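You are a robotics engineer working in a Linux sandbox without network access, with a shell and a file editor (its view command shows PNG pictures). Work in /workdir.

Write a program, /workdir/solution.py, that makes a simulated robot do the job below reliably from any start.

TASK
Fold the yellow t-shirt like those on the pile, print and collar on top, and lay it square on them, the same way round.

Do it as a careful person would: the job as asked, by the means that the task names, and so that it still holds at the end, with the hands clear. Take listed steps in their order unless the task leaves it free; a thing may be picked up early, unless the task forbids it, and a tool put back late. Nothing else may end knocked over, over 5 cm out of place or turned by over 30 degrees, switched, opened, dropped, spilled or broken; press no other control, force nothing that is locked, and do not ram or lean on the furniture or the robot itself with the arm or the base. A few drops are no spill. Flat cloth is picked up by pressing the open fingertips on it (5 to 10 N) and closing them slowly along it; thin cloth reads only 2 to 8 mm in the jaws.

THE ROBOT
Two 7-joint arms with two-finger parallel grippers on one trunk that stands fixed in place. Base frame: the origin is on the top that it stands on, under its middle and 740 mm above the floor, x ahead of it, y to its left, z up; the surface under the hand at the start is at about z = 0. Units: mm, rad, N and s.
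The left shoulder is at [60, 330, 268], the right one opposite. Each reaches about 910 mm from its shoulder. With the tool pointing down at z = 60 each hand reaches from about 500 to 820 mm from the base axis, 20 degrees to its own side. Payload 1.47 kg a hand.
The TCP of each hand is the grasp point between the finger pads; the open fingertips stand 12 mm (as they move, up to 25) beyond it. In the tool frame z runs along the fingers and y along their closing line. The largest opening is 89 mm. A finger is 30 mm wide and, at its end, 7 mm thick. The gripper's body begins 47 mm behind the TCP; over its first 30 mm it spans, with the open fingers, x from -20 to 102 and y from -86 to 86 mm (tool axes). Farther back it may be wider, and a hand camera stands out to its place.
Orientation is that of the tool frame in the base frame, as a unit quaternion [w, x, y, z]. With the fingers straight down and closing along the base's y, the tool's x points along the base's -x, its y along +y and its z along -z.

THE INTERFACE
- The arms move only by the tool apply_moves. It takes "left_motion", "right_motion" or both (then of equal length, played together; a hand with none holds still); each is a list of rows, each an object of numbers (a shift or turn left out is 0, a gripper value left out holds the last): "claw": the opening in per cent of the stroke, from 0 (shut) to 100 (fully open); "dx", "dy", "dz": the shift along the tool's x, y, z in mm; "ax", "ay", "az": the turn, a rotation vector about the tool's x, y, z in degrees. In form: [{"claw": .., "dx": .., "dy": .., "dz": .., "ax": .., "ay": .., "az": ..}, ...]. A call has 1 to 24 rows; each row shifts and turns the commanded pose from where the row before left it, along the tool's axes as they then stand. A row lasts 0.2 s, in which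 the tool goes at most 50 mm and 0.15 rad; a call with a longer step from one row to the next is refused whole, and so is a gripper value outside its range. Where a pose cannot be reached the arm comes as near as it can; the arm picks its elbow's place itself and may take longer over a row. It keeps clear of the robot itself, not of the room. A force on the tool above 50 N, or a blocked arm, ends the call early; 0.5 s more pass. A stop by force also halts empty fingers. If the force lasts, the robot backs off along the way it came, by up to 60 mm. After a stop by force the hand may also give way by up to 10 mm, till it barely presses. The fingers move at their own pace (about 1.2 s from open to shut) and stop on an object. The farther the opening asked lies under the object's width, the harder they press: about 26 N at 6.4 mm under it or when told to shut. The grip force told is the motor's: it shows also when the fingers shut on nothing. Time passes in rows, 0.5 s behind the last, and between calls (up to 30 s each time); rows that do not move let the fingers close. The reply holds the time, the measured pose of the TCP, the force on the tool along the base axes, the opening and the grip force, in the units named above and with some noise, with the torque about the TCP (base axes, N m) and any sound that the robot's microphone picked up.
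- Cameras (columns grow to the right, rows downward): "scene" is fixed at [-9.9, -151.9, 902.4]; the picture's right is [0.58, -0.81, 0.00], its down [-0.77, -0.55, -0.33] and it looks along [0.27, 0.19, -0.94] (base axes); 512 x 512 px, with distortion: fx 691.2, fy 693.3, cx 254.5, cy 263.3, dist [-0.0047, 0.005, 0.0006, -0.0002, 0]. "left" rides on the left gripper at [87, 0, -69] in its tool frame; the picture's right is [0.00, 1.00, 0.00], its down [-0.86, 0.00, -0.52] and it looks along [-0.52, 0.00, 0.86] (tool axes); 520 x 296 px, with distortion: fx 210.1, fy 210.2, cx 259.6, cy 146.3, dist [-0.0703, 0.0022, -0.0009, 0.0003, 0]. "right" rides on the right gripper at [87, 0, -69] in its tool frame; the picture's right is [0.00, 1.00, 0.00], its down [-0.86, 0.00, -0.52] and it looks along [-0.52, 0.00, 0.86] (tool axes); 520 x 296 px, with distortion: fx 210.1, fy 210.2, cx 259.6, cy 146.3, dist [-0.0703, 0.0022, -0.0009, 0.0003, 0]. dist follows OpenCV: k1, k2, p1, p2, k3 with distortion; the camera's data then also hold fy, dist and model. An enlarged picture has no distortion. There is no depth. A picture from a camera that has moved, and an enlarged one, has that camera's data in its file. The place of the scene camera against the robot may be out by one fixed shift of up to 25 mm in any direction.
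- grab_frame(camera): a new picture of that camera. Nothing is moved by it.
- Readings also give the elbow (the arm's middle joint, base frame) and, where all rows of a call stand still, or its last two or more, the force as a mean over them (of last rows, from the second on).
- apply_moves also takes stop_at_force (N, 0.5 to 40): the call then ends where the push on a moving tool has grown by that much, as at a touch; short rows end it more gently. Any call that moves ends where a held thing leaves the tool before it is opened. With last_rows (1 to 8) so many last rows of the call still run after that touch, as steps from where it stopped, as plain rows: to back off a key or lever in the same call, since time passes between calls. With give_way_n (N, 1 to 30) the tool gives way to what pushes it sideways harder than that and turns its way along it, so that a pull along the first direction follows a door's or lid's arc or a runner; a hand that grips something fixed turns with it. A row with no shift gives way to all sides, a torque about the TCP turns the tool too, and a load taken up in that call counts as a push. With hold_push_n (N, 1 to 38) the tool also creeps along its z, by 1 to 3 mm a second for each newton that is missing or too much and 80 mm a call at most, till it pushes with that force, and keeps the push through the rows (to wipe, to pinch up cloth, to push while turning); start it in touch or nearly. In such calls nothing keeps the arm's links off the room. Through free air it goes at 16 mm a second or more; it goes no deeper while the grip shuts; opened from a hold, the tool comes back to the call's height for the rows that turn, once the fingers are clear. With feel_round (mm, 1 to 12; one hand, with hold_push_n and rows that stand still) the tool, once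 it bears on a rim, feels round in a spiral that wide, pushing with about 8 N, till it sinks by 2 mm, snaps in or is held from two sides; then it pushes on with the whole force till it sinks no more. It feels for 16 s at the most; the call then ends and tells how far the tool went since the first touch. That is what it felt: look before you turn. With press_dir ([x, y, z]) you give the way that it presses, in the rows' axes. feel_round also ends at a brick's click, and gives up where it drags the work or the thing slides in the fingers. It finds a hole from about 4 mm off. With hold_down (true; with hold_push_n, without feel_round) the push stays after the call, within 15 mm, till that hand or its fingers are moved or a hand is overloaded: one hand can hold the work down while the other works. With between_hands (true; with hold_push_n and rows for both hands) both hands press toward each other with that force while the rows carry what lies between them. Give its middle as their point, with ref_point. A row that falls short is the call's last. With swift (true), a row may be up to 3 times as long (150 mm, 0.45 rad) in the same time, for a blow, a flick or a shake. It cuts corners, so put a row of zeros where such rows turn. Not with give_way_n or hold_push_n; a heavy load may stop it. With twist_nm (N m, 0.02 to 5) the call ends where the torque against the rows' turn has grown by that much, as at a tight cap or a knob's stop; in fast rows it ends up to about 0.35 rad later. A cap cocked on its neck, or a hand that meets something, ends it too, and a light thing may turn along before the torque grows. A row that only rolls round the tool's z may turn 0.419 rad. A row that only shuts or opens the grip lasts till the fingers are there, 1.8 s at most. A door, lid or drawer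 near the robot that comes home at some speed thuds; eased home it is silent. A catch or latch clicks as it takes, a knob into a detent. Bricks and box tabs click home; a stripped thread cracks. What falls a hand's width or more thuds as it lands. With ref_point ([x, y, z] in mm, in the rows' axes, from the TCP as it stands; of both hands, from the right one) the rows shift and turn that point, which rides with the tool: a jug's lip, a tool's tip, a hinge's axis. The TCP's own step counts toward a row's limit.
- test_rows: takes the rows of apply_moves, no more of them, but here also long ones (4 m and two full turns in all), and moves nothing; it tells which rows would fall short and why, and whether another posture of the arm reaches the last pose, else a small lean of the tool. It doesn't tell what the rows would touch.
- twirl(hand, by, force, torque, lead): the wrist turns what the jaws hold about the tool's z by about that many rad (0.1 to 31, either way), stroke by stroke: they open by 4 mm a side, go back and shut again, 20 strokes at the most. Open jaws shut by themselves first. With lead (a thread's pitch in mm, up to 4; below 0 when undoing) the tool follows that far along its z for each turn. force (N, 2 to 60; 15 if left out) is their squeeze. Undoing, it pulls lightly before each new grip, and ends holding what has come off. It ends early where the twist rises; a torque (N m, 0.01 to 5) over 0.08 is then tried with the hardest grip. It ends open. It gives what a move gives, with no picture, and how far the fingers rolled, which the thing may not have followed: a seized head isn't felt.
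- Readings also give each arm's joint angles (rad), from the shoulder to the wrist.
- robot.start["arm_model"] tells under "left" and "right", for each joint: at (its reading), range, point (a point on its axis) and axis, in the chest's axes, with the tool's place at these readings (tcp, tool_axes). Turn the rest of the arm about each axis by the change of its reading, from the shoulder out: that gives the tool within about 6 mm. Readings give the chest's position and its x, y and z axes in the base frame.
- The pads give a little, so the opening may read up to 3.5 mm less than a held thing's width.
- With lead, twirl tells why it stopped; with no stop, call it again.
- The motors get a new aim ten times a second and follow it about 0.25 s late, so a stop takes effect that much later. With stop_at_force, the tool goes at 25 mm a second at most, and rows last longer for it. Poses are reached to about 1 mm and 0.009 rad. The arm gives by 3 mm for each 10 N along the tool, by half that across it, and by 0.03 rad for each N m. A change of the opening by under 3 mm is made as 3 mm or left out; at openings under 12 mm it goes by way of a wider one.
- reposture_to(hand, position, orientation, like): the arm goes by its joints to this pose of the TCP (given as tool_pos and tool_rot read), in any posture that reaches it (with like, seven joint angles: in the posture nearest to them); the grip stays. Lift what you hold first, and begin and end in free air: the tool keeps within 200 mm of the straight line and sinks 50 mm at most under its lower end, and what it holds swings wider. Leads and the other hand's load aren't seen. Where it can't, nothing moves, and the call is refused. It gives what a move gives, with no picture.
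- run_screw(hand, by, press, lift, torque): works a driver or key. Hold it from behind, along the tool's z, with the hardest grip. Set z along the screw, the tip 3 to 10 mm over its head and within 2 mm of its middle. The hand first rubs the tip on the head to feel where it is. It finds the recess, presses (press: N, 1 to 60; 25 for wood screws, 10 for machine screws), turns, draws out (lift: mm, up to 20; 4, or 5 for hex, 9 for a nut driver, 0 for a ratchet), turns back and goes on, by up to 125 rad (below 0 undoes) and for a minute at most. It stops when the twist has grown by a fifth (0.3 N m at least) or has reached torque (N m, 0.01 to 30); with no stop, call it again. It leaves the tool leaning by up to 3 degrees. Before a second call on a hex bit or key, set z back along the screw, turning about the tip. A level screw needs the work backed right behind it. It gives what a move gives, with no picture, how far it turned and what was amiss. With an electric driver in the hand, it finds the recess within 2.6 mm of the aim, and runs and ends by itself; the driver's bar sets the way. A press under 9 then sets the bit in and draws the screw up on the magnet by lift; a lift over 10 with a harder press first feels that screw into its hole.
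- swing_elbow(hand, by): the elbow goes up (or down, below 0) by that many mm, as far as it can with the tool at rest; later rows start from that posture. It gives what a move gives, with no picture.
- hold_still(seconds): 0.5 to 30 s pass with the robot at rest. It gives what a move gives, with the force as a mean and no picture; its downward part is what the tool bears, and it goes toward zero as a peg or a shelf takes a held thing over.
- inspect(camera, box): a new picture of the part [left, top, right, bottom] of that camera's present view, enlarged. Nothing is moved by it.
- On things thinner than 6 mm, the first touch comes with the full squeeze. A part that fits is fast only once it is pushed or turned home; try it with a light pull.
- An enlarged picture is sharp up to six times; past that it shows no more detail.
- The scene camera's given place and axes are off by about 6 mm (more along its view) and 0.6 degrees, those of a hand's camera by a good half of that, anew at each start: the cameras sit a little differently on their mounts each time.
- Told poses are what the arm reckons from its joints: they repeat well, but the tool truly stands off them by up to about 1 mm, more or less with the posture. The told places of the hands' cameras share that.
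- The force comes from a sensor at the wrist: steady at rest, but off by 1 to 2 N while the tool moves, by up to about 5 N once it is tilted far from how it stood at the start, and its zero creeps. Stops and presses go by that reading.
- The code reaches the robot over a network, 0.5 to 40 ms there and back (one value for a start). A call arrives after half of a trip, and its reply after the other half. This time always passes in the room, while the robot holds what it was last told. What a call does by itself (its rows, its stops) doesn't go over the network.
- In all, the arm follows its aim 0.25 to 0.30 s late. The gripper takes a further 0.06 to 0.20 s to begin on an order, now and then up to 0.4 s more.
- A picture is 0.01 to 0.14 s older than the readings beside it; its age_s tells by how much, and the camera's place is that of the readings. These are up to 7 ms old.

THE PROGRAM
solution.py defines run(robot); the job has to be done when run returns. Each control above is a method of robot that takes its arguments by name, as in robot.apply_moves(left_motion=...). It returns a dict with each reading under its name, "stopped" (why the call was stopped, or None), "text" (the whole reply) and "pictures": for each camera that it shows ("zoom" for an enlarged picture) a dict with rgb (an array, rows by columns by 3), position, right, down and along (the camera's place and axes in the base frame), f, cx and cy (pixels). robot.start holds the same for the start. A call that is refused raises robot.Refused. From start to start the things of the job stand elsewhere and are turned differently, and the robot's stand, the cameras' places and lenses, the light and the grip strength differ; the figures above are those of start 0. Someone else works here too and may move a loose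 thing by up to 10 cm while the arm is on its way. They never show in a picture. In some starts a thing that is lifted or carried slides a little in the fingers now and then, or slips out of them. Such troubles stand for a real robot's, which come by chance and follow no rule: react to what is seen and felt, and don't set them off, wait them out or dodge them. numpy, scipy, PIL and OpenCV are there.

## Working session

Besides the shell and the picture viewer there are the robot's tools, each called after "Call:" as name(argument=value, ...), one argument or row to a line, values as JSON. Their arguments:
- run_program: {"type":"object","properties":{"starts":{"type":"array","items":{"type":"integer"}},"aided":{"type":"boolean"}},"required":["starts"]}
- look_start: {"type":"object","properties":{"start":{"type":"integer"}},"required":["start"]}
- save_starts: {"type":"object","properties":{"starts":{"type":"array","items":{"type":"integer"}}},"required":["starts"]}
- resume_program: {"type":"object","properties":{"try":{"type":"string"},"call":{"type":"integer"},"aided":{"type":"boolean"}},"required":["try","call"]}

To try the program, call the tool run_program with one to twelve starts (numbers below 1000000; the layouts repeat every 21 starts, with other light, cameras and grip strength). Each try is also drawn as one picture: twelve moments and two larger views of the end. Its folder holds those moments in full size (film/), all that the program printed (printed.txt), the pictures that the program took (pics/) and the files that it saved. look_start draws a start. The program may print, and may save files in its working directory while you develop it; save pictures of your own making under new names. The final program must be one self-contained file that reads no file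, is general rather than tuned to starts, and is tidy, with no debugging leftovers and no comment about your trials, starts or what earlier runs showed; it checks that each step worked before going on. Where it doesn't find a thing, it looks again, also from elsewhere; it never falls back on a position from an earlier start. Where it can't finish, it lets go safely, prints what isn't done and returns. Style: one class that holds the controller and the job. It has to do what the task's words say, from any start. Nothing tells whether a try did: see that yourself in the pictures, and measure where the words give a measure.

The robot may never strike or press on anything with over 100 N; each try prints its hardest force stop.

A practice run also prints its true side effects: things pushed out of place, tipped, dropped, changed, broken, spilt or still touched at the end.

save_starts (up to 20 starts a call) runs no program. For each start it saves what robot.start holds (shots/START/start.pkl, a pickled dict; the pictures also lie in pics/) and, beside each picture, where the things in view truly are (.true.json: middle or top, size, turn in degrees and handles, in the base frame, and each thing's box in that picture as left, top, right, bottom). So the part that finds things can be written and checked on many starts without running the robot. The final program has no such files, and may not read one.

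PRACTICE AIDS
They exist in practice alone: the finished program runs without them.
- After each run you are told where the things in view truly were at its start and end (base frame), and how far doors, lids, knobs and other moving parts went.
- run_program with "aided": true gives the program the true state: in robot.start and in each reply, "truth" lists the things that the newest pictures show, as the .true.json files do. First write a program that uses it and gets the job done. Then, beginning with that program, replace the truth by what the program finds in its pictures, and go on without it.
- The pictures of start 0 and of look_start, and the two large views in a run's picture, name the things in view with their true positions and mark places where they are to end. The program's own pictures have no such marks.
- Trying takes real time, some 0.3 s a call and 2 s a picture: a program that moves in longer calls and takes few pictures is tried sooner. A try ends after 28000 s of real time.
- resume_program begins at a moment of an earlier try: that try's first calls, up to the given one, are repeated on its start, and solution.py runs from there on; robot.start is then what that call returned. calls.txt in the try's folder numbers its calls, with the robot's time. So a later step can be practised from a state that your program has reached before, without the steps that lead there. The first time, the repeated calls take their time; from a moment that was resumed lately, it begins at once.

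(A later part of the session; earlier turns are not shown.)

View /workdir/tmp/a.png

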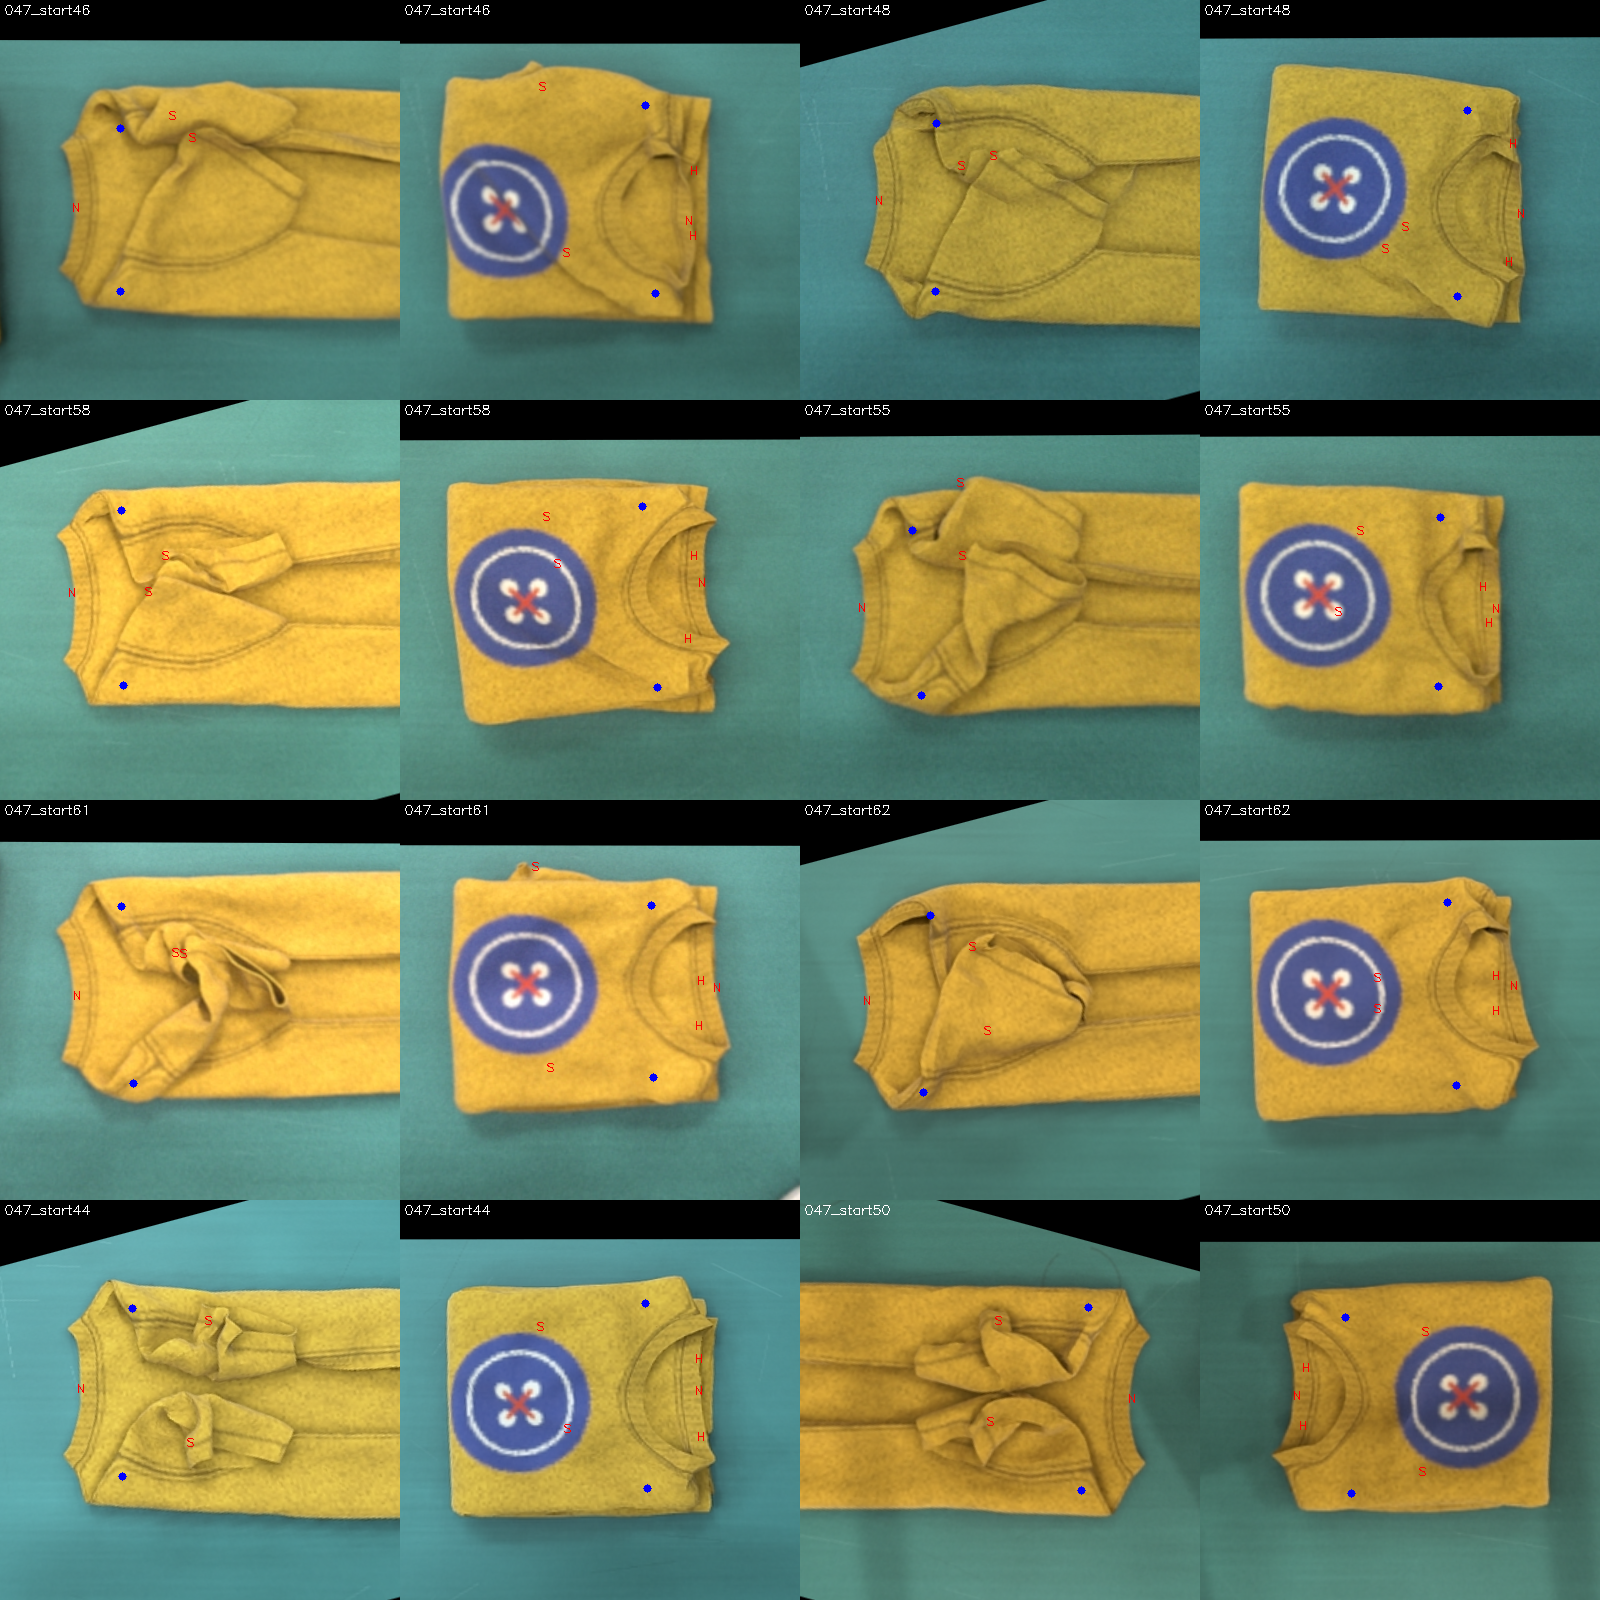

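```bash
cd /workdir; ls; wc -l src/*.py; cat src/1_head.py src/2_init.py
```

```text
dev
pics
runs
shots
solution.py
src
start0
tmp
  187 src/1_head.py
   18 src/2_init.py
  248 src/3_plan.py
  239 src/4_move.py
  299 src/5_see.py
  630 src/6_job.py
 1621 total
"""Spreads a crumpled t-shirt, folds it with two hands and lays it on the pile.

Lengths are in mm and angles in degrees, but for joint angles (rad). A pose is
[x, y, z, yaw, pitch, roll] of the shut fingertips; at zero angles the fingers
point down and the hand's camera is on the far side.
"""
from collections import namedtuple
from contextlib import suppress
from heapq import heappop, heappush
from itertools import product

import cv2
import numpy as np
from scipy import ndimage
from scipy.spatial.transform import Rotation

HANDS = ("left", "right")
SIDE = {"left": 1, "right": -1}
OTHER = {"left": "right", "right": "left"}

# The arms. The left one counts joints 1, 3, 5 and 7 the other way round.
SHOULDER = {hand: np.array([60.0, 330.0 * SIDE[hand], 268.0]) for hand in HANDS}
SENSE = {"left": np.array([-1, 1, -1, 1, -1, 1, -1]), "right": np.ones(7)}
LINKS = np.array([[0, 0, 0], [0, 0, 0], [52.5, 0, 293], [-77.5, 0, 342.5],
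                  [0, 0, 0], [-76, 0, 0], [0, 0, 247]])
FLANGE = np.diag([-1.0, -1.0, 1.0])
JOINT_LOW = np.array([-2.5, -1.7, -2.5, 0.9, -2.0, 0.3, -2.8])
JOINT_HIGH = np.array([2.5, 1.8, 2.5, 2.9, 2.0, 2.5, 2.8])
JOINT_MIDDLE = (JOINT_LOW + JOINT_HIGH) / 2
FINGER, STROKE = 25.0, 89.0
UP, YAW, _, ROLL = np.eye(6)[2:]

# Balls that cover an arm: link, centre in that link's axes, radius.
BALLS = np.array([
    [2, 0, 0, 0, 78], [2, 0, 0, 110, 60], [2, 10, 0, 205, 58], [3, 0, 0, 0, 60], [3, 0, 48, 0, 50], [3, 0, -48, 0, 50],
    [3, -60, 0, 85, 55], [3, -77, 0, 170, 48], [3, -77, 0, 255, 50], [5, 0, 0, 0, 55],
    [6, 0, 0, 0, 50], [6, 0, 0, 65, 46], [6, 0, 20, 130, 42], [6, 0, -20, 130, 42],
    [6, 0, 42, 188, 24], [6, 0, -42, 188, 24], [6, -50, 0, 140, 24], [6, -85, 0, 175, 26]])
RADII = BALLS[:, 4].astype(np.float32)
WRIST = 9
SHY_RADII = RADII + np.pad([21, 6], (0, len(RADII) - 2)).astype(np.float32)

# Upright things on the table (x, y, radius, height) and how far the arms may swing.
COLUMNS = np.array([[60, 330, 64, 200], [60, -330, 64, 200], [5, 0, 52, 260], [-25, 0, 22, 900]])
REAR_LIMIT, FRONT_LIMIT, SIDE_ROOM, TABLE_DEPTH = -155.0, 665.0, 250.0, 720.0

# The tool orientations among which a path is chosen.
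YAWS = np.arange(-180, 181, 15.0)
PITCHES = np.arange(-60, 61, 12.0)
ROLLS = np.arange(-36, 37, 12.0)

# Strains: what is sought in placing the pile, what will do there, what a plan may have, and where a move is given up.
EASY, FAIR, BEARABLE, TOO_MUCH = 0.45, 0.6, 0.8, 1.3

# Sights from which a hand's camera is calibrated: its way aside from the print, its height, yaw and pitch.
SIGHTS = ((0, 470, -75, -24), (0, 470, 75, -24), (0, 270, 0, -30), (150, 400, 0, -42), (-150, 540, 0, -12))
EYE = np.array([87.0, 0.0, -69.0 - FINGER])

# The grid on which pictures are laid flat.
CELL = 2.0
ORIGIN = np.array([0.0, -960.0])
GRID = (360, 1060)

# About how high the pile is.
PILE_HEIGHT = 60.0

# The shirt: its length, the width of its body, and the cloth that a fold's bend takes up.
SHIRT_LENGTH, SHIRT_WIDTH = 425.0, 318.0
SIDE_BEND, MIDDLE_BEND = 18.0, 30.0

# How often the job is begun anew before it is given up, and the moves to spread the shirt each time.
ROUNDS, SPREAD_MOVES = 4, 18

# The pile is pushed by whole steps. Ways to push it: camera behind or not, lean, way off the middle, cost.
PUSH_STEP = 20.0
STANCES = ((1, 12, 0, 0.0), (1, 6, 0, 0.2), (0, 15, 0, 0.5), (0, 24, 0, 1.0),
           (1, 6, 26, 1.0), (1, 6, -26, 1.0), (0, 15, 26, 1.3), (0, 15, -26, 1.3))

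# Jaws that read less than this hold no cloth.
THINNEST = 1.2

# Where along the folded strip its edges are measured.
ROWS = np.arange(30.0, 390.0, 10.0)

# A point of a route: the fingertips' place, the heading of the closing line and
# the horizontal direction of the fingers, each with its weight. A firm closing
# line (1 or more) is also kept level, or rises in the direction of the fingers.
Way = namedtuple("Way", "tip jaws firm lean bias", defaults=(0.0, 0.0, (0.0, 0.0), 1.0))
Plan = namedtuple("Plan", "cost strain paths")
Pile = namedtuple("Pile", "centre collar length width top mark skew", defaults=((0.0, 0.0), 0.0))
Cloth = namedtuple("Cloth", "points outline printed")
Lie = namedtuple("Lie", "origin axis")
Packet = namedtuple("Packet", "lie picks length")
Push = namedtuple("Push", "hand pose step cost works kind")


class Mishap(Exception):
    """A step did not work out."""


class Blocked(Mishap):
    """An arm has no free way, and has not moved."""


class Miss(Mishap):
    """The fingers shut beside the cloth, which lies much as before."""


def unit(angle):
    return np.array([np.cos(np.radians(angle)), np.sin(np.radians(angle))])


def heading(vector):
    vector = np.asarray(vector)
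    return np.degrees(np.arctan2(vector[..., 1], vector[..., 0]))


def wrap(angle, span=360.0):
    return (angle + span / 2) % span - span / 2


def length(vector):
    return np.sqrt(np.sum(np.square(vector), axis=-1))


def direction(vector):
    return vector / (length(vector)[..., None] + 1e-9)


def across(vector):
    return np.array([-vector[1], vector[0]])


def above(point, z):
    return np.array([point[0], point[1], z], float)


def excess(amount):
    return np.square(np.maximum(amount, 0))


def spin(axis, angle):
    """Rotation matrices about one coordinate axis; angle in rad."""
    first, second = (axis + 1) % 3, (axis + 2) % 3
    matrix = np.zeros(np.shape(angle) + (3, 3))
    matrix[..., axis, axis] = 1
    matrix[..., first, first] = matrix[..., second, second] = np.cos(angle)
    matrix[..., second, first] = np.sin(angle)
    matrix[..., first, second] = -matrix[..., second, first]
    return matrix


def tool_frame(pose):
    """The TCP and the tool's axes of a pose."""
    yaw, pitch, roll = np.moveaxis(np.radians(pose[..., 3:]), -1, 0)
    axes = spin(2, yaw) @ spin(1, pitch) @ spin(0, roll + np.pi)
    return pose[..., :3] - FINGER * axes[..., 2], axes


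def local(lie, points):
    """Points as seen from the middle of the hem: toward the collar, and to the left of that."""
    return (points - lie.origin) @ np.array([lie.axis, across(lie.axis)]).T


def placed(lie, along, aside):
    return lie.origin + along * lie.axis + aside * across(lie.axis)


def pile_lie(pile):
    return Lie(pile.centre, unit(pile.collar))


def pile_corners(pile, margin=0.0):
    return np.array([placed(pile_lie(pile), a * (pile.length / 2 + margin), b * (pile.width / 2 + margin))
                     for a, b in ((1, 1), (1, -1), (-1, -1), (-1, 1))])


def laden(pile):
    """The pile with one more shirt on it."""
    return pile._replace(top=pile.top + 28)


def pile_distance(pile, points):
    """How far points lie outside the pile's outline."""
    return length(np.maximum(abs(local(pile_lie(pile), points)) - [pile.length / 2, pile.width / 2], 0))


class ShirtFolder:
    """The controller of both arms, and the job."""

    def __init__(self, robot):
        self.robot = robot
        self.now = robot.hold_still(seconds=0.5)
        self.aim = {hand: self.measured(hand) for hand in HANDS}
        self.cells = ORIGIN + CELL * np.moveaxis(np.indices(GRID), 0, -1)
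        self.far, self.ends = 600.0, (-400.0, 600.0)
        self.mounts = {}
        self.pile = None
        self.home = None
        self.spot = np.array([330.0, 0.0])
        self.holding = set()
        self.barred = set()
        self.misses = 0
        self.stacked = False
```

```bash
cd /workdir; cat src/3_plan.py src/4_move.py
```

```text
    # ------------------------------------------------------------------ kinematics

    @staticmethod
    def chain(hand, joints):
        """The place and the axes of each link, and the TCP."""
        axes, place = np.eye(3), SHOULDER[hand] + np.zeros(joints.shape[:-1] + (3,))
        places, turns = [], []
        for index, link in enumerate(LINKS):
            axes = axes @ spin(2 - index % 2, joints[..., index])
            places.append(place)
            turns.append(axes)
            place = place + axes @ link
        return places, turns, place

    def balls(self, hand, joints):
        places, turns, _ = self.chain(hand, joints)
        return np.stack([places[link] + turns[link] @ np.array(centre, float)
                         for link, *centre, _ in BALLS], axis=-2).astype(np.float32)

    @staticmethod
    def upright_posture(hand, pose):
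        """Joint angles with the elbow straight up, and how far the wrist falls short."""
        tcp, axes = tool_frame(pose)
        along = axes[..., 2]
        hub = tcp - LINKS[6, 2] * along - SHOULDER[hand]
        upper, fore = length(LINKS[2]), length(LINKS[3])
        upper_kink, fore_kink = np.arctan2(LINKS[2:4, 0], LINKS[2:4, 2])
        forearm, wrist = hub * [1, 1, 0], hub
        for _ in range(5):
            before = wrist
            wrist = hub + LINKS[5, 0] * direction(forearm - along * np.sum(forearm * along, -1)[..., None])
            span = length(wrist)
            swing = np.arctan2(wrist[..., 1], wrist[..., 0])
            bend = np.arccos(np.clip((span ** 2 - upper ** 2 - fore ** 2) / (2 * upper * fore), -1, 1))
            rise = np.arccos(np.clip((upper ** 2 + span ** 2 - fore ** 2) / (2 * upper * span), -1, 1))
            shoulder = np.arctan2(length(wrist[..., :2]), wrist[..., 2]) - rise - upper_kink
            elbow = bend + upper_kink - fore_kink
            frame = spin(2, swing) @ spin(1, shoulder + elbow)
            forearm = frame[..., 2]
        rest = np.swapaxes(frame, -1, -2) @ axes @ FLANGE
        twist = swing - np.radians(pose[..., 3])
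        twist = twist + wrap(np.arctan2(rest[..., 2, 1], -rest[..., 2, 0]) - twist, 2 * np.pi)
        joints = np.stack([swing, shoulder, 0 * swing, elbow, np.arctan2(rest[..., 1, 2], rest[..., 0, 2]),
                           np.arccos(np.clip(rest[..., 2, 2], -1, 1)), twist], axis=-1)
        return joints, np.maximum(span - upper - fore, 0) + length(wrist - before)

    def track(self, hand, joints, poses):
        """The joint angles through which the arm's own controller follows poses."""
        states = []
        for tcp, axes in zip(*tool_frame(poses)):
            for _ in range(2):
                places, turns, now = self.chain(hand, joints)
                miss = axes @ FLANGE @ turns[6].T
                miss = np.r_[(tcp - now) / 300, (miss - miss.T)[[2, 0, 1], [1, 2, 0]] / 2]
                pins = np.array([turn[:, 2 - index % 2] for index, turn in enumerate(turns)])
                rates = np.hstack([np.cross(pins, now - places) / 300, pins])
                step = rates @ np.linalg.solve(rates.T @ rates + 1e-4 * np.eye(6), miss)
                joints = joints + np.clip(step, -0.3, 0.3)
            states.append(joints)
        return np.array(states)

    # -------------------------------------------------------------------- planning

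    def strain(self, joints, balls, short, pile, caution=0.0):
        """Zero well inside all limits, about one at a joint's end or at a touch."""
        x, y, z = np.moveaxis(balls, -1, 0)
        gaps = [x - min(REAR_LIMIT, self.far - TABLE_DEPTH) - caution, FRONT_LIMIT - x, z + 8,
                y - self.ends[0] + SIDE_ROOM, self.ends[1] + SIDE_ROOM - y]
        for *place, radius, height in COLUMNS:
            aside = np.maximum(np.hypot(x - place[0], y - place[1]) - radius, 0)
            gaps.append(np.hypot(aside, np.maximum(z - height, 0)))
            gaps[-1][..., :2] = 1e3
        if pile is not None:
            gaps.append(np.hypot(pile_distance(pile, balls[..., :2]), np.maximum(z - pile.top, 0)) + 8)
        room = excess(1 - (np.min(gaps, axis=0) - RADII) / 25).max(-1)
        own = self.clash(balls[..., WRIST:, :], balls[..., :2, :], RADII[WRIST:], RADII[:2] - 20)
        ends = excess(np.maximum(JOINT_LOW - joints, joints - JOINT_HIGH) / 0.25).sum(-1)
        return room + own + ends + excess(short / 6)

    @staticmethod
    def clash(balls, others, radii=SHY_RADII, other_radii=SHY_RADII):
        squares = (np.sum(balls ** 2, -1)[..., None] + np.sum(others ** 2, -1)[..., None, :]
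                   - 2 * balls @ np.swapaxes(others, -1, -2))
        gaps = np.sqrt(np.maximum(squares, 0)) - radii[:, None] - other_radii
        return excess(1 - gaps.min(axis=(-1, -2)) / 30)

    def lone_strain(self, hand, poses, pile, caution=0.0):
        """The strain of one arm in poses, while the other one rests."""
        joints, short = self.upright_posture(hand, poses)
        balls = self.balls(hand, joints)
        return self.strain(joints, balls, short, pile, caution) + self.clash(balls, self.resting(OTHER[hand]))

    def resting(self, hand):
        return self.balls(hand, self.upright_posture(hand, self.rest_pose(hand))[0])

    def options(self, hand, route, pile):
        """All orientations at each point of a route, with their costs and the arm's balls."""
        poses, costs = [], []
        for way in route:
            outward = heading(way.tip - SHOULDER[hand])
            yaws = outward + wrap(way.jaws - outward, 15) + YAWS
            angles = np.stack(np.meshgrid(yaws, PITCHES, ROLLS, indexing="ij"), axis=-1)
            pose = np.concatenate([np.broadcast_to(way.tip, angles.shape), angles], axis=-1)
            askew = np.cos(np.radians(angles[..., 0] - way.jaws)) ** 2
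            cost = 12 * way.firm * askew + 1e3 * (askew > 0.6) * (way.firm >= 0.2)
            axes = tool_frame(pose)[1]
            cost += 3 * way.bias * length(axes[..., :2, 2] - way.lean) ** 2
            if way.firm >= 1:
                rising = axes[..., 2, 1] * (axes[..., :2, 1] @ way.lean) > 0
                cost += 1e3 * ((angles[..., 2] != 0) & ~rising) + 0.1 * abs(angles[..., 1] / 12) ** 4
            poses.append(pose)
            costs.append(cost)
        poses = np.array(poses)
        joints, short = self.upright_posture(hand, poses)
        balls = self.balls(hand, joints)
        return poses, np.array(costs) + 10 * self.strain(joints, balls, short, pile, 25.0), balls

    @staticmethod
    def cheapest(route, poses, costs, stiffness):
        """The cheapest sequence of orientations that twists no firm hold: its cost and its indices."""
        def turning(step, axis):
            before, after = (np.moveaxis(poses[k, ..., 3 + axis], axis, 0)[:, 0, 0] for k in (step - 1, step))
            change, (start, end) = after[:, None] - before, route[step - 1:step + 1]
            cost = stiffness * change ** 2 * (0.02, 0.05, 0.05)[axis] / (length(end.tip - start.tip) + 30)
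            twisted = not axis and min(start.firm, end.firm) >= 0.2 and abs(change - wrap(end.jaws - start.jaws, 180)) > 35
            return cost + 1e3 * twisted

        totals = [costs[0]]
        for step in range(1, len(poses)):
            total = totals[-1]
            for axis in range(3):
                total = (np.moveaxis(total, axis, -1)[..., None, :] + turning(step, axis)).min(-1)
                total = np.moveaxis(total, -1, axis)
            totals.append(total + costs[step])
        picks = [np.unravel_index(totals[-1].argmin(), totals[-1].shape)]
        for step in range(len(poses) - 1, 0, -1):
            total = totals[step - 1] + sum(np.ix_(*[turning(step, axis)[picks[0][axis]] for axis in range(3)]))
            picks.insert(0, np.unravel_index(total.argmin(), total.shape))
        return totals[-1].min(), (np.arange(len(poses)), *np.transpose(picks))

    @staticmethod
    def subdivide(paths, pace):
        """Cuts paths of equal length into steps that one row can make."""
        poses = np.array(list(paths.values()))
        parts = [poses[:, :1]]
        for start, end in zip(np.moveaxis(poses[:, :-1], 1, 0), np.moveaxis(poses[:, 1:], 1, 0)):
            change = end - start
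            turn = np.hypot(abs(change[:, 3]) + abs(change[:, 5]) * 0.9, change[:, 4]).max()
            turn = max(turn, np.hypot(change[:, 3], abs(change[:, 4]) + abs(change[:, 5])).max())
            count = int(max(length(change[:, :3]).max() / pace, turn / 8.0, 0.01) + 0.999)
            parts.append(start[:, None] + change[:, None] * np.arange(1, count + 1)[:, None] / count)
        return dict(zip(paths, np.concatenate(parts, axis=1)))

    @staticmethod
    def part_way(start, end, share):
        return end._replace(tip=start.tip + share * (end.tip - start.tip), firm=min(start.firm, end.firm),
                            jaws=start.jaws + share * wrap(end.jaws - start.jaws, 180))

    def plan(self, stages, pile, stiffness=1.0):
        """Chooses the orientations for stages, each a list of points {hand: Way}.

        An arm that has no part in them is taken to rest.
        """
        points, cuts = [], []
        for stage in stages:
            for point in stage:
                last = points[-1] if points else point
                count = int(max(length(point[hand].tip - last[hand].tip) for hand in point) / 125) + 1
                points += [{hand: self.part_way(last[hand], way, step / count) for hand, way in point.items()}
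                           for step in range(1, count)] + [point]
            cuts.append(len(points))
        hands = list(points[0])
        routes = {hand: [point[hand] for point in points] for hand in hands}
        options = {hand: self.options(hand, routes[hand], pile) for hand in hands}
        taken = {hand: self.resting(hand)[None] for hand in HANDS}
        paths, cost = {}, {}
        for hand in hands * len(hands):
            poses, costs, balls = options[hand]
            costs = costs.copy()
            if OTHER[hand] in paths or len(hands) == 1:
                others = np.broadcast_to(taken[OTHER[hand]], (len(poses), len(BALLS), 3))
                for here, mine, other in zip(costs, balls, others):
                    likely = here < here.min() + 15
                    here[~likely] += 100
                    here[likely] += 10 * self.clash(mine[likely], other)
            cost[hand], picks = self.cheapest(routes[hand], poses, costs, stiffness)
            paths[hand], taken[hand] = poses[picks], balls[picks]
        strain = 0.0
        for hand, poses in self.subdivide(paths, 50).items():
            joints, short = self.upright_posture(hand, poses)
            taken[hand] = self.balls(hand, joints)
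            strain = np.maximum(strain, self.strain(joints, taken[hand], short, pile))
        strain = np.maximum(strain, self.clash(taken["left"], taken["right"])).max()
        if strain > BEARABLE and stiffness < 5 and sum(cost.values()) < 120:
            return self.plan(stages, pile, 5.0)
        parts = [{hand: path[start:end] for hand, path in paths.items()} for start, end in zip([0] + cuts, cuts)]
        return Plan(sum(cost.values()) + 10 * strain, strain, parts)

    def best_plan(self, choices, pile):
        """The first easy plan among the choices, else the cheapest bearable one."""
        plans = []
        for stages in choices:
            plans.append(self.plan(stages, pile))
            if plans[-1].strain < 0.2 and plans[-1].cost < 10:
                break
        plans = [plan for plan in plans if plan.strain < BEARABLE]
        if not plans:
            raise Mishap("the arms cannot reach")
        return min(plans, key=lambda plan: plan.cost).paths

    @staticmethod
    def rest_pose(hand):
        return np.array([400.0, 440.0 * SIDE[hand], 260.0, 0.0, 0.0, 0.0])

    @staticmethod
    def pair(centre, z, line, span, jaws=(90, 90), firm=0.1, lean=(0.0, 0.0), bias=1.0):
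        """Both hands on a level line, which heads from the right one to the left one."""
        return {hand: Way(above(centre + SIDE[hand] * span / 2 * unit(line), z), line + turn, firm, lean, bias)
                for hand, turn in zip(HANDS, jaws)}

    def wheel(self, centres, z, lines, span):
        """Both hands going from one centre to another while their line turns."""
        count = int(max(abs(lines[1] - lines[0]) / 30, length(centres[1] - centres[0]) / 125)) + 2
        return [self.pair(centre, z, line, span, firm=0.3)
                for centre, line in zip(np.linspace(*centres, count), np.linspace(*lines, count))]

    @staticmethod
    def approach(spots, z=0.0, lean=(0.0, 0.0)):
        """The two points of a pinch: a hover and the spots {hand: (place, closing line)}."""
        middle = np.mean([place for place, _ in spots.values()], axis=0)
        hover = {}
        for hand, (place, jaws) in spots.items():
            reach = place + direction(place - middle) * max(125 - length(place - middle), 0) - SHOULDER[hand][:2]
            over = SHOULDER[hand][:2] + direction(reach) * np.clip(length(reach), 230, 730)
            hover[hand] = Way(above(over, z + 110), jaws, 0.3)
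        return [hover, {hand: Way(above(place, z), jaws, 1.0, lean, 1 + 28 * length(lean))
                        for hand, (place, jaws) in spots.items()}]

    @staticmethod
    def leaving(point, away=(0.0, 0.0), rise=35.0):
        """The two points by which opened fingers draw up and off the cloth."""
        return [{hand: way._replace(tip=way.tip + above(away, rise)) for hand, way in point.items()},
                {hand: Way(way.tip + above(away, 250) * 0.4, way.jaws, bias=0.3) for hand, way in point.items()}]

    @staticmethod
    def shifted(paths, shifts):
        return {hand: path + np.r_[shifts[hand], 0, 0, 0, 0] for hand, path in paths.items()}

    # ---------------------------------------------------------------------- moving

    def measured(self, hand, yaw_near=0.0):
        w, *vector = self.now[hand + "_tool_rot"]
        turn = Rotation.from_quat([*vector, w])
        yaw, pitch, roll = turn.as_euler("ZYX", degrees=True)
        tip = np.array(self.now[hand + "_tool_pos"]) + turn.apply([0, 0, FINGER])
        return np.array([*tip, yaw_near + wrap(yaw - yaw_near), pitch, wrap(roll - 180)])

    def joints(self, hand):
        return np.array(self.now[hand + "_joint angles"]) * SENSE[hand]

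    def command(self, name, **arguments):
        try:
            self.now = getattr(self.robot, name)(**arguments)
        except self.robot.Refused as refusal:
            raise Blocked(f"{name} was refused: {refusal}") from refusal

    @staticmethod
    def rows(poses):
        """The rows that lead from the first of some poses through the others."""
        tcp, axes = tool_frame(poses)
        back = np.swapaxes(axes[:-1], -1, -2)
        shifts = (back @ np.diff(tcp, axis=0)[..., None])[..., 0]
        turns = Rotation.from_matrix(back @ axes[1:]).as_rotvec(degrees=True)
        return [dict(zip(("dx", "dy", "dz", "ax", "ay", "az"), row)) for row in np.hstack([shifts, turns]).round(4).tolist()]

    def play(self, paths, **options):
        """One call of rows, from each path's first pose to its last."""
        self.command("apply_moves", **{hand + "_motion": self.rows(poses) for hand, poses in paths.items()}, **options)
        missed = False
        for hand, poses in paths.items():
            reached = self.measured(hand, poses[-1, 3])
            off = length(reached[:3] - poses[-1, :3]) > 20
            self.aim[hand] = reached if off or self.now["stopped"] else poses[-1]
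            missed |= off
        if any(self.now[hand + "_opening"] < THINNEST for hand in self.holding):
            raise Mishap("the cloth slipped out")
        if (self.now["stopped"] or missed) and "stop_at_force" not in options:
            raise Mishap(self.now["stopped"] or "a hand fell short")

    def foresee(self, paths):
        """How many of the poses the arms can follow before an elbow is due to be raised, whose, and the strains."""
        joints = {hand: self.joints(hand)[None] for hand in HANDS}
        for hand, poses in paths.items():
            joints[hand] = self.track(hand, self.joints(hand), poses)
        balls = {hand: self.balls(hand, joints[hand]) for hand in HANDS}
        count, bent, strains = min(len(next(iter(paths.values()))) - 1, 24), None, 0.0
        for hand, poses in paths.items():
            upright = self.upright_posture(hand, poses)[0]
            ideal = self.balls(hand, upright)
            strain, least = (self.strain(state, mine, 0, None) + self.clash(mine, balls[OTHER[hand]], RADII, RADII)
                             for state, mine in ((joints[hand], balls[hand]), (upright, ideal)))
            worse = (strain > least + 0.3) | (abs(joints[hand][:, 2]) > 1.2)
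            drifted = length(self.chain(hand, (joints[hand] + upright) / 2)[2] - tool_frame(poses)[0]) > 14
            due = (worse | drifted & (worse.any() | (poses[:, 2] > 150)))[1:count + 1]
            if due.any():
                count, bent = int(due.argmax()), hand
            strains = np.maximum(strains, strain)
        return count, bent, strains

    def raise_elbow(self, hand):
        """Puts a drifted elbow straight up again, if there is room for the swing."""
        swing = self.balls(hand, np.linspace(self.joints(hand), self.upright_posture(hand, self.aim[hand])[0], 8))
        if self.strain(JOINT_MIDDLE, swing, 0, None).max() < 1:
            with suppress(Mishap):
                self.reposture(hand, self.aim[hand])

    def settle(self, seconds):
        """Readies the arms for laying, and lets the hanging cloth come to rest."""
        for hand in HANDS:
            if abs(self.joints(hand)[2]) > 0.3:
                self.raise_elbow(hand)
        self.command("hold_still", seconds=seconds)

    def glide(self, paths, pace=45.0, **options):
        """Moves the hands together through poses, raising an elbow again where it has drifted."""
        for hand, path in paths.items():
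            self.aim[hand] = self.aim[hand] + [0, 0, 0, 360 * round((path[0][3] - self.aim[hand][3]) / 360), 0, 0]
        paths = self.subdivide({hand: np.vstack([self.aim[hand], path]) for hand, path in paths.items()}, pace)
        done, raised = 0, set()
        while done < len(next(iter(paths.values()))) - 1:
            count, bent, strains = self.foresee({hand: path[done:] for hand, path in paths.items()})
            if not count and (bent in raised or abs(self.joints(bent)[2]) < 0.1):
                count, bent = min(len(strains) - 1, 3), None
            if strains[:count + 1].max() > max(TOO_MUCH, strains[0] + 0.05):
                raise Mishap("an arm has no room")
            if not count:
                self.raise_elbow(bent)
                raised.add(bent)
                continue
            self.play({hand: path[done:done + count + 1] for hand, path in paths.items()}, **options)
            if self.now["stopped"]:
                return
            done, raised = done + count, set()

    def set_claws(self, hands, claw):
        hands = [hand for hand in hands if abs(self.now[hand + "_opening"] - STROKE * claw / 100) > 4]
        if hands:
            self.command("apply_moves", **{hand + "_motion": [{"claw": float(claw)}] for hand in hands})

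    def reposture(self, hand, pose):
        """Takes a hand to a pose by its joints, with the elbow straight up."""
        tcp, axes = tool_frame(pose)
        *vector, w = Rotation.from_matrix(axes).as_quat().tolist()
        self.command("reposture_to", hand=hand, position=tcp.tolist(), orientation=[w, *vector],
                     like=(self.upright_posture(hand, pose)[0] * SENSE[hand]).tolist())
        self.aim[hand] = self.measured(hand, pose[3])
        if self.now["stopped"]:
            raise Mishap(self.now["stopped"])

    def risk(self, hand, poses):
        """How much more than at its ends an arm is strained while its joints go straight from pose to pose."""
        postures = [self.joints(hand), *self.upright_posture(hand, np.array(poses))[0]]
        joints = np.vstack([np.linspace(start, end, 14) for start, end in zip(postures, postures[1:])])
        balls, tcp = self.balls(hand, joints), self.chain(hand, joints)[2]
        strain = self.strain(JOINT_MIDDLE, balls, 0, self.pile)
        strain += 0.5 * self.clash(balls, self.balls(OTHER[hand], self.joints(OTHER[hand])), RADII, RADII)
        floor = 45 if self.pile is None else np.maximum(self.pile.top - excess(pile_distance(self.pile, tcp[:, :2]) / 12), 35)
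        strain += excess(1 - (tcp[:, 2] - FINGER - floor) / 20)
        return strain.max() - max(strain[0], strain[-1])

    def swing_to(self, hand, pose):
        """Takes an empty hand to a pose by its joints, by way of another place if something is in the way."""
        yaw = np.clip((self.aim[hand][3] + pose[3]) / 2, -90, 90)
        routes = [[pose]] + [[np.array([x, y, 280, yaw, 0, 0]), pose] for x in (320, 420) for y in range(-440, 441, 220)]
        for _ in range(3):
            risks = [self.risk(hand, routes[0])]
            if risks[0] > 0.3:
                risks += [self.risk(hand, route) for route in routes[1:]]
            if min(risks) > 1:
                break
            ways = [length(np.diff([self.aim[hand], *route], axis=0)[:, :3]).sum() for route in routes[:len(risks)]]
            with suppress(Blocked):
                for stop in routes.pop(np.argmin(np.add(risks, np.array(ways) / 3000))):
                    self.reposture(hand, stop)
                return
        raise Blocked("an arm has no free way")

    def travel(self, hand, pose):
        """Takes an empty hand to a pose; near the robot, the last of the way may have to be a straight line."""
        if length(self.aim[hand][:3] - pose[:3]) < 2 and length(wrap(self.aim[hand][3:] - pose[3:])) < 2:
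            return
        try:
            self.swing_to(hand, pose)
        except Blocked:
            if pose[0] > 330:
                raise
            self.swing_to(hand, np.r_[350, 0.9 * pose[1], max(pose[2], 200), pose[3:]])
            self.glide({hand: [pose]})

    def rest(self, hands=HANDS):
        """Takes hands to their rests, but the other one first if it is in the way."""
        for hand in sorted(hands, key=lambda hand: -SIDE[hand] * self.aim[hand][1]):
            try:
                self.travel(hand, self.rest_pose(hand))
            except Blocked:
                if OTHER[hand] in self.holding:
                    raise
                self.travel(OTHER[hand], self.rest_pose(OTHER[hand]))
                self.travel(hand, self.rest_pose(hand))

    def hover(self, paths, claw):
        """Takes the hands to the first poses of their paths; a hand without one rests."""
        order = sorted(paths, key=lambda hand: length(self.aim[hand][:3] - self.rest_pose(hand)[:3]) < 10)
        self.rest([OTHER[order[0]]])
        for hand in order:
            self.travel(hand, paths[hand][0])
        self.set_claws(paths, claw)

    def pinch(self, paths, claw=45, pinned=None, depth=0.0):
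        """Presses the open fingertips on the cloth at the paths' ends and shuts them.

        The finger on the side that pinned points to stays in its place, so that the cloth does too.
        On cloth of some depth the hand tilts as it shuts, so that the other finger scrapes along the table.
        """
        self.hover(paths, claw)
        claws = np.array([claw] * 3 + [0] if pinned is None else [claw, claw, *np.linspace(claw, 15, 3 + claw // 16), 0])
        halves = claws * STROKE / 200
        starts, motions = {}, {}
        for hand, path in paths.items():
            level = path[-1] - path[-1, 5] * ROLL
            sign = 0 if pinned is None else np.sign(tool_frame(level)[1][:2, 1] @ pinned)
            tilts = np.arange(0.0, 21.0, 2.0)
            joints, short = self.upright_posture(hand, level - np.outer(tilts, sign * ROLL))
            most = tilts[self.strain(joints, self.balls(hand, joints), short, None) < BEARABLE].max(initial=0)
            poses = level - np.outer(np.minimum(np.degrees(depth / (2 * halves + 1)), most), sign * ROLL)
            finger = sign * halves[:, None] * tool_frame(poses)[1][..., 1]
            poses[:, :3] += finger[0] - finger
            starts[hand] = poses[0] + np.outer([45, 9 + depth / 2 + 15 * abs(np.sin(np.radians(level[4])))], UP)
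            motions[hand + "_motion"] = [dict(row, claw=float(now)) for row, now in zip(self.rows(poses), claws[1:])]
        self.glide(starts)
        self.command("apply_moves", **motions, hold_push_n=7.0)
        stopped = self.now["stopped"]
        self.set_claws([hand for hand in paths if self.now[hand + "_opening"] > 9], 0)
        for hand in paths:
            self.aim[hand] = self.measured(hand, self.aim[hand][3]) - 3.5 * UP
        self.holding = set(paths)
        if stopped or any(self.now[hand + "_opening"] < THINNEST for hand in paths):
            self.misses += 1
            self.release()
            raise Miss("the fingers missed the cloth")
        self.misses = 0

    def deeper(self):
        """How much farther into the cloth a pinch is to go after misses."""
        return 6.0 * (self.misses % 4)

    def release(self, retreat=None, claw=40, keep=()):
        """Opens the fingers and draws them off the cloth, straight up if no way is given."""
        hands, self.holding = sorted(self.holding - set(keep)), set(keep)
        self.command("apply_moves", **{hand + "_motion": [{"claw": float(claw)}] * 3 for hand in hands})
        with suppress(Mishap):
            self.glide(retreat or {hand: [self.aim[hand] + 80 * UP] for hand in hands})

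    def set_down(self, courses):
        """Lets the shirt hang from one hand, and takes it down by the easiest of some courses."""
        hand = max(self.holding, key=lambda hand: self.now[hand + "_opening"])
        if len(self.holding) > 1:
            self.release(keep=[hand])
        self.rest([OTHER[hand]])
        start = (np.array([min(390.0, self.far - 130), self.aim[hand][1]]), 520)
        routes = [[{hand: Way(above(*point), bias=0.4)} for point in [start] + course] for course in courses]
        carry, retreat = self.best_plan([[route, self.leaving(route[-1])] for route in routes], self.pile)
        self.glide({hand: [self.aim[hand] + max(200 - self.aim[hand][2], 0) * UP]})
        self.reposture(hand, carry[hand][0])
        self.glide(carry)
        self.release(retreat)
        self.spot, self.stacked = np.mean([place for place, _ in courses[0]], axis=0), False

    def recover(self):
        """Lets go of whatever the hands still hold, low over the free part of the table."""
        tips = np.array([self.aim[hand][:3] for hand in self.holding if self.now[hand + "_opening"] >= THINNEST])
        with suppress(Mishap):
            if len(tips) and (tips[:, 2].max() > 150 or self.stacked):
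                self.set_down(self.trails())
        if self.holding:
            self.release()
```

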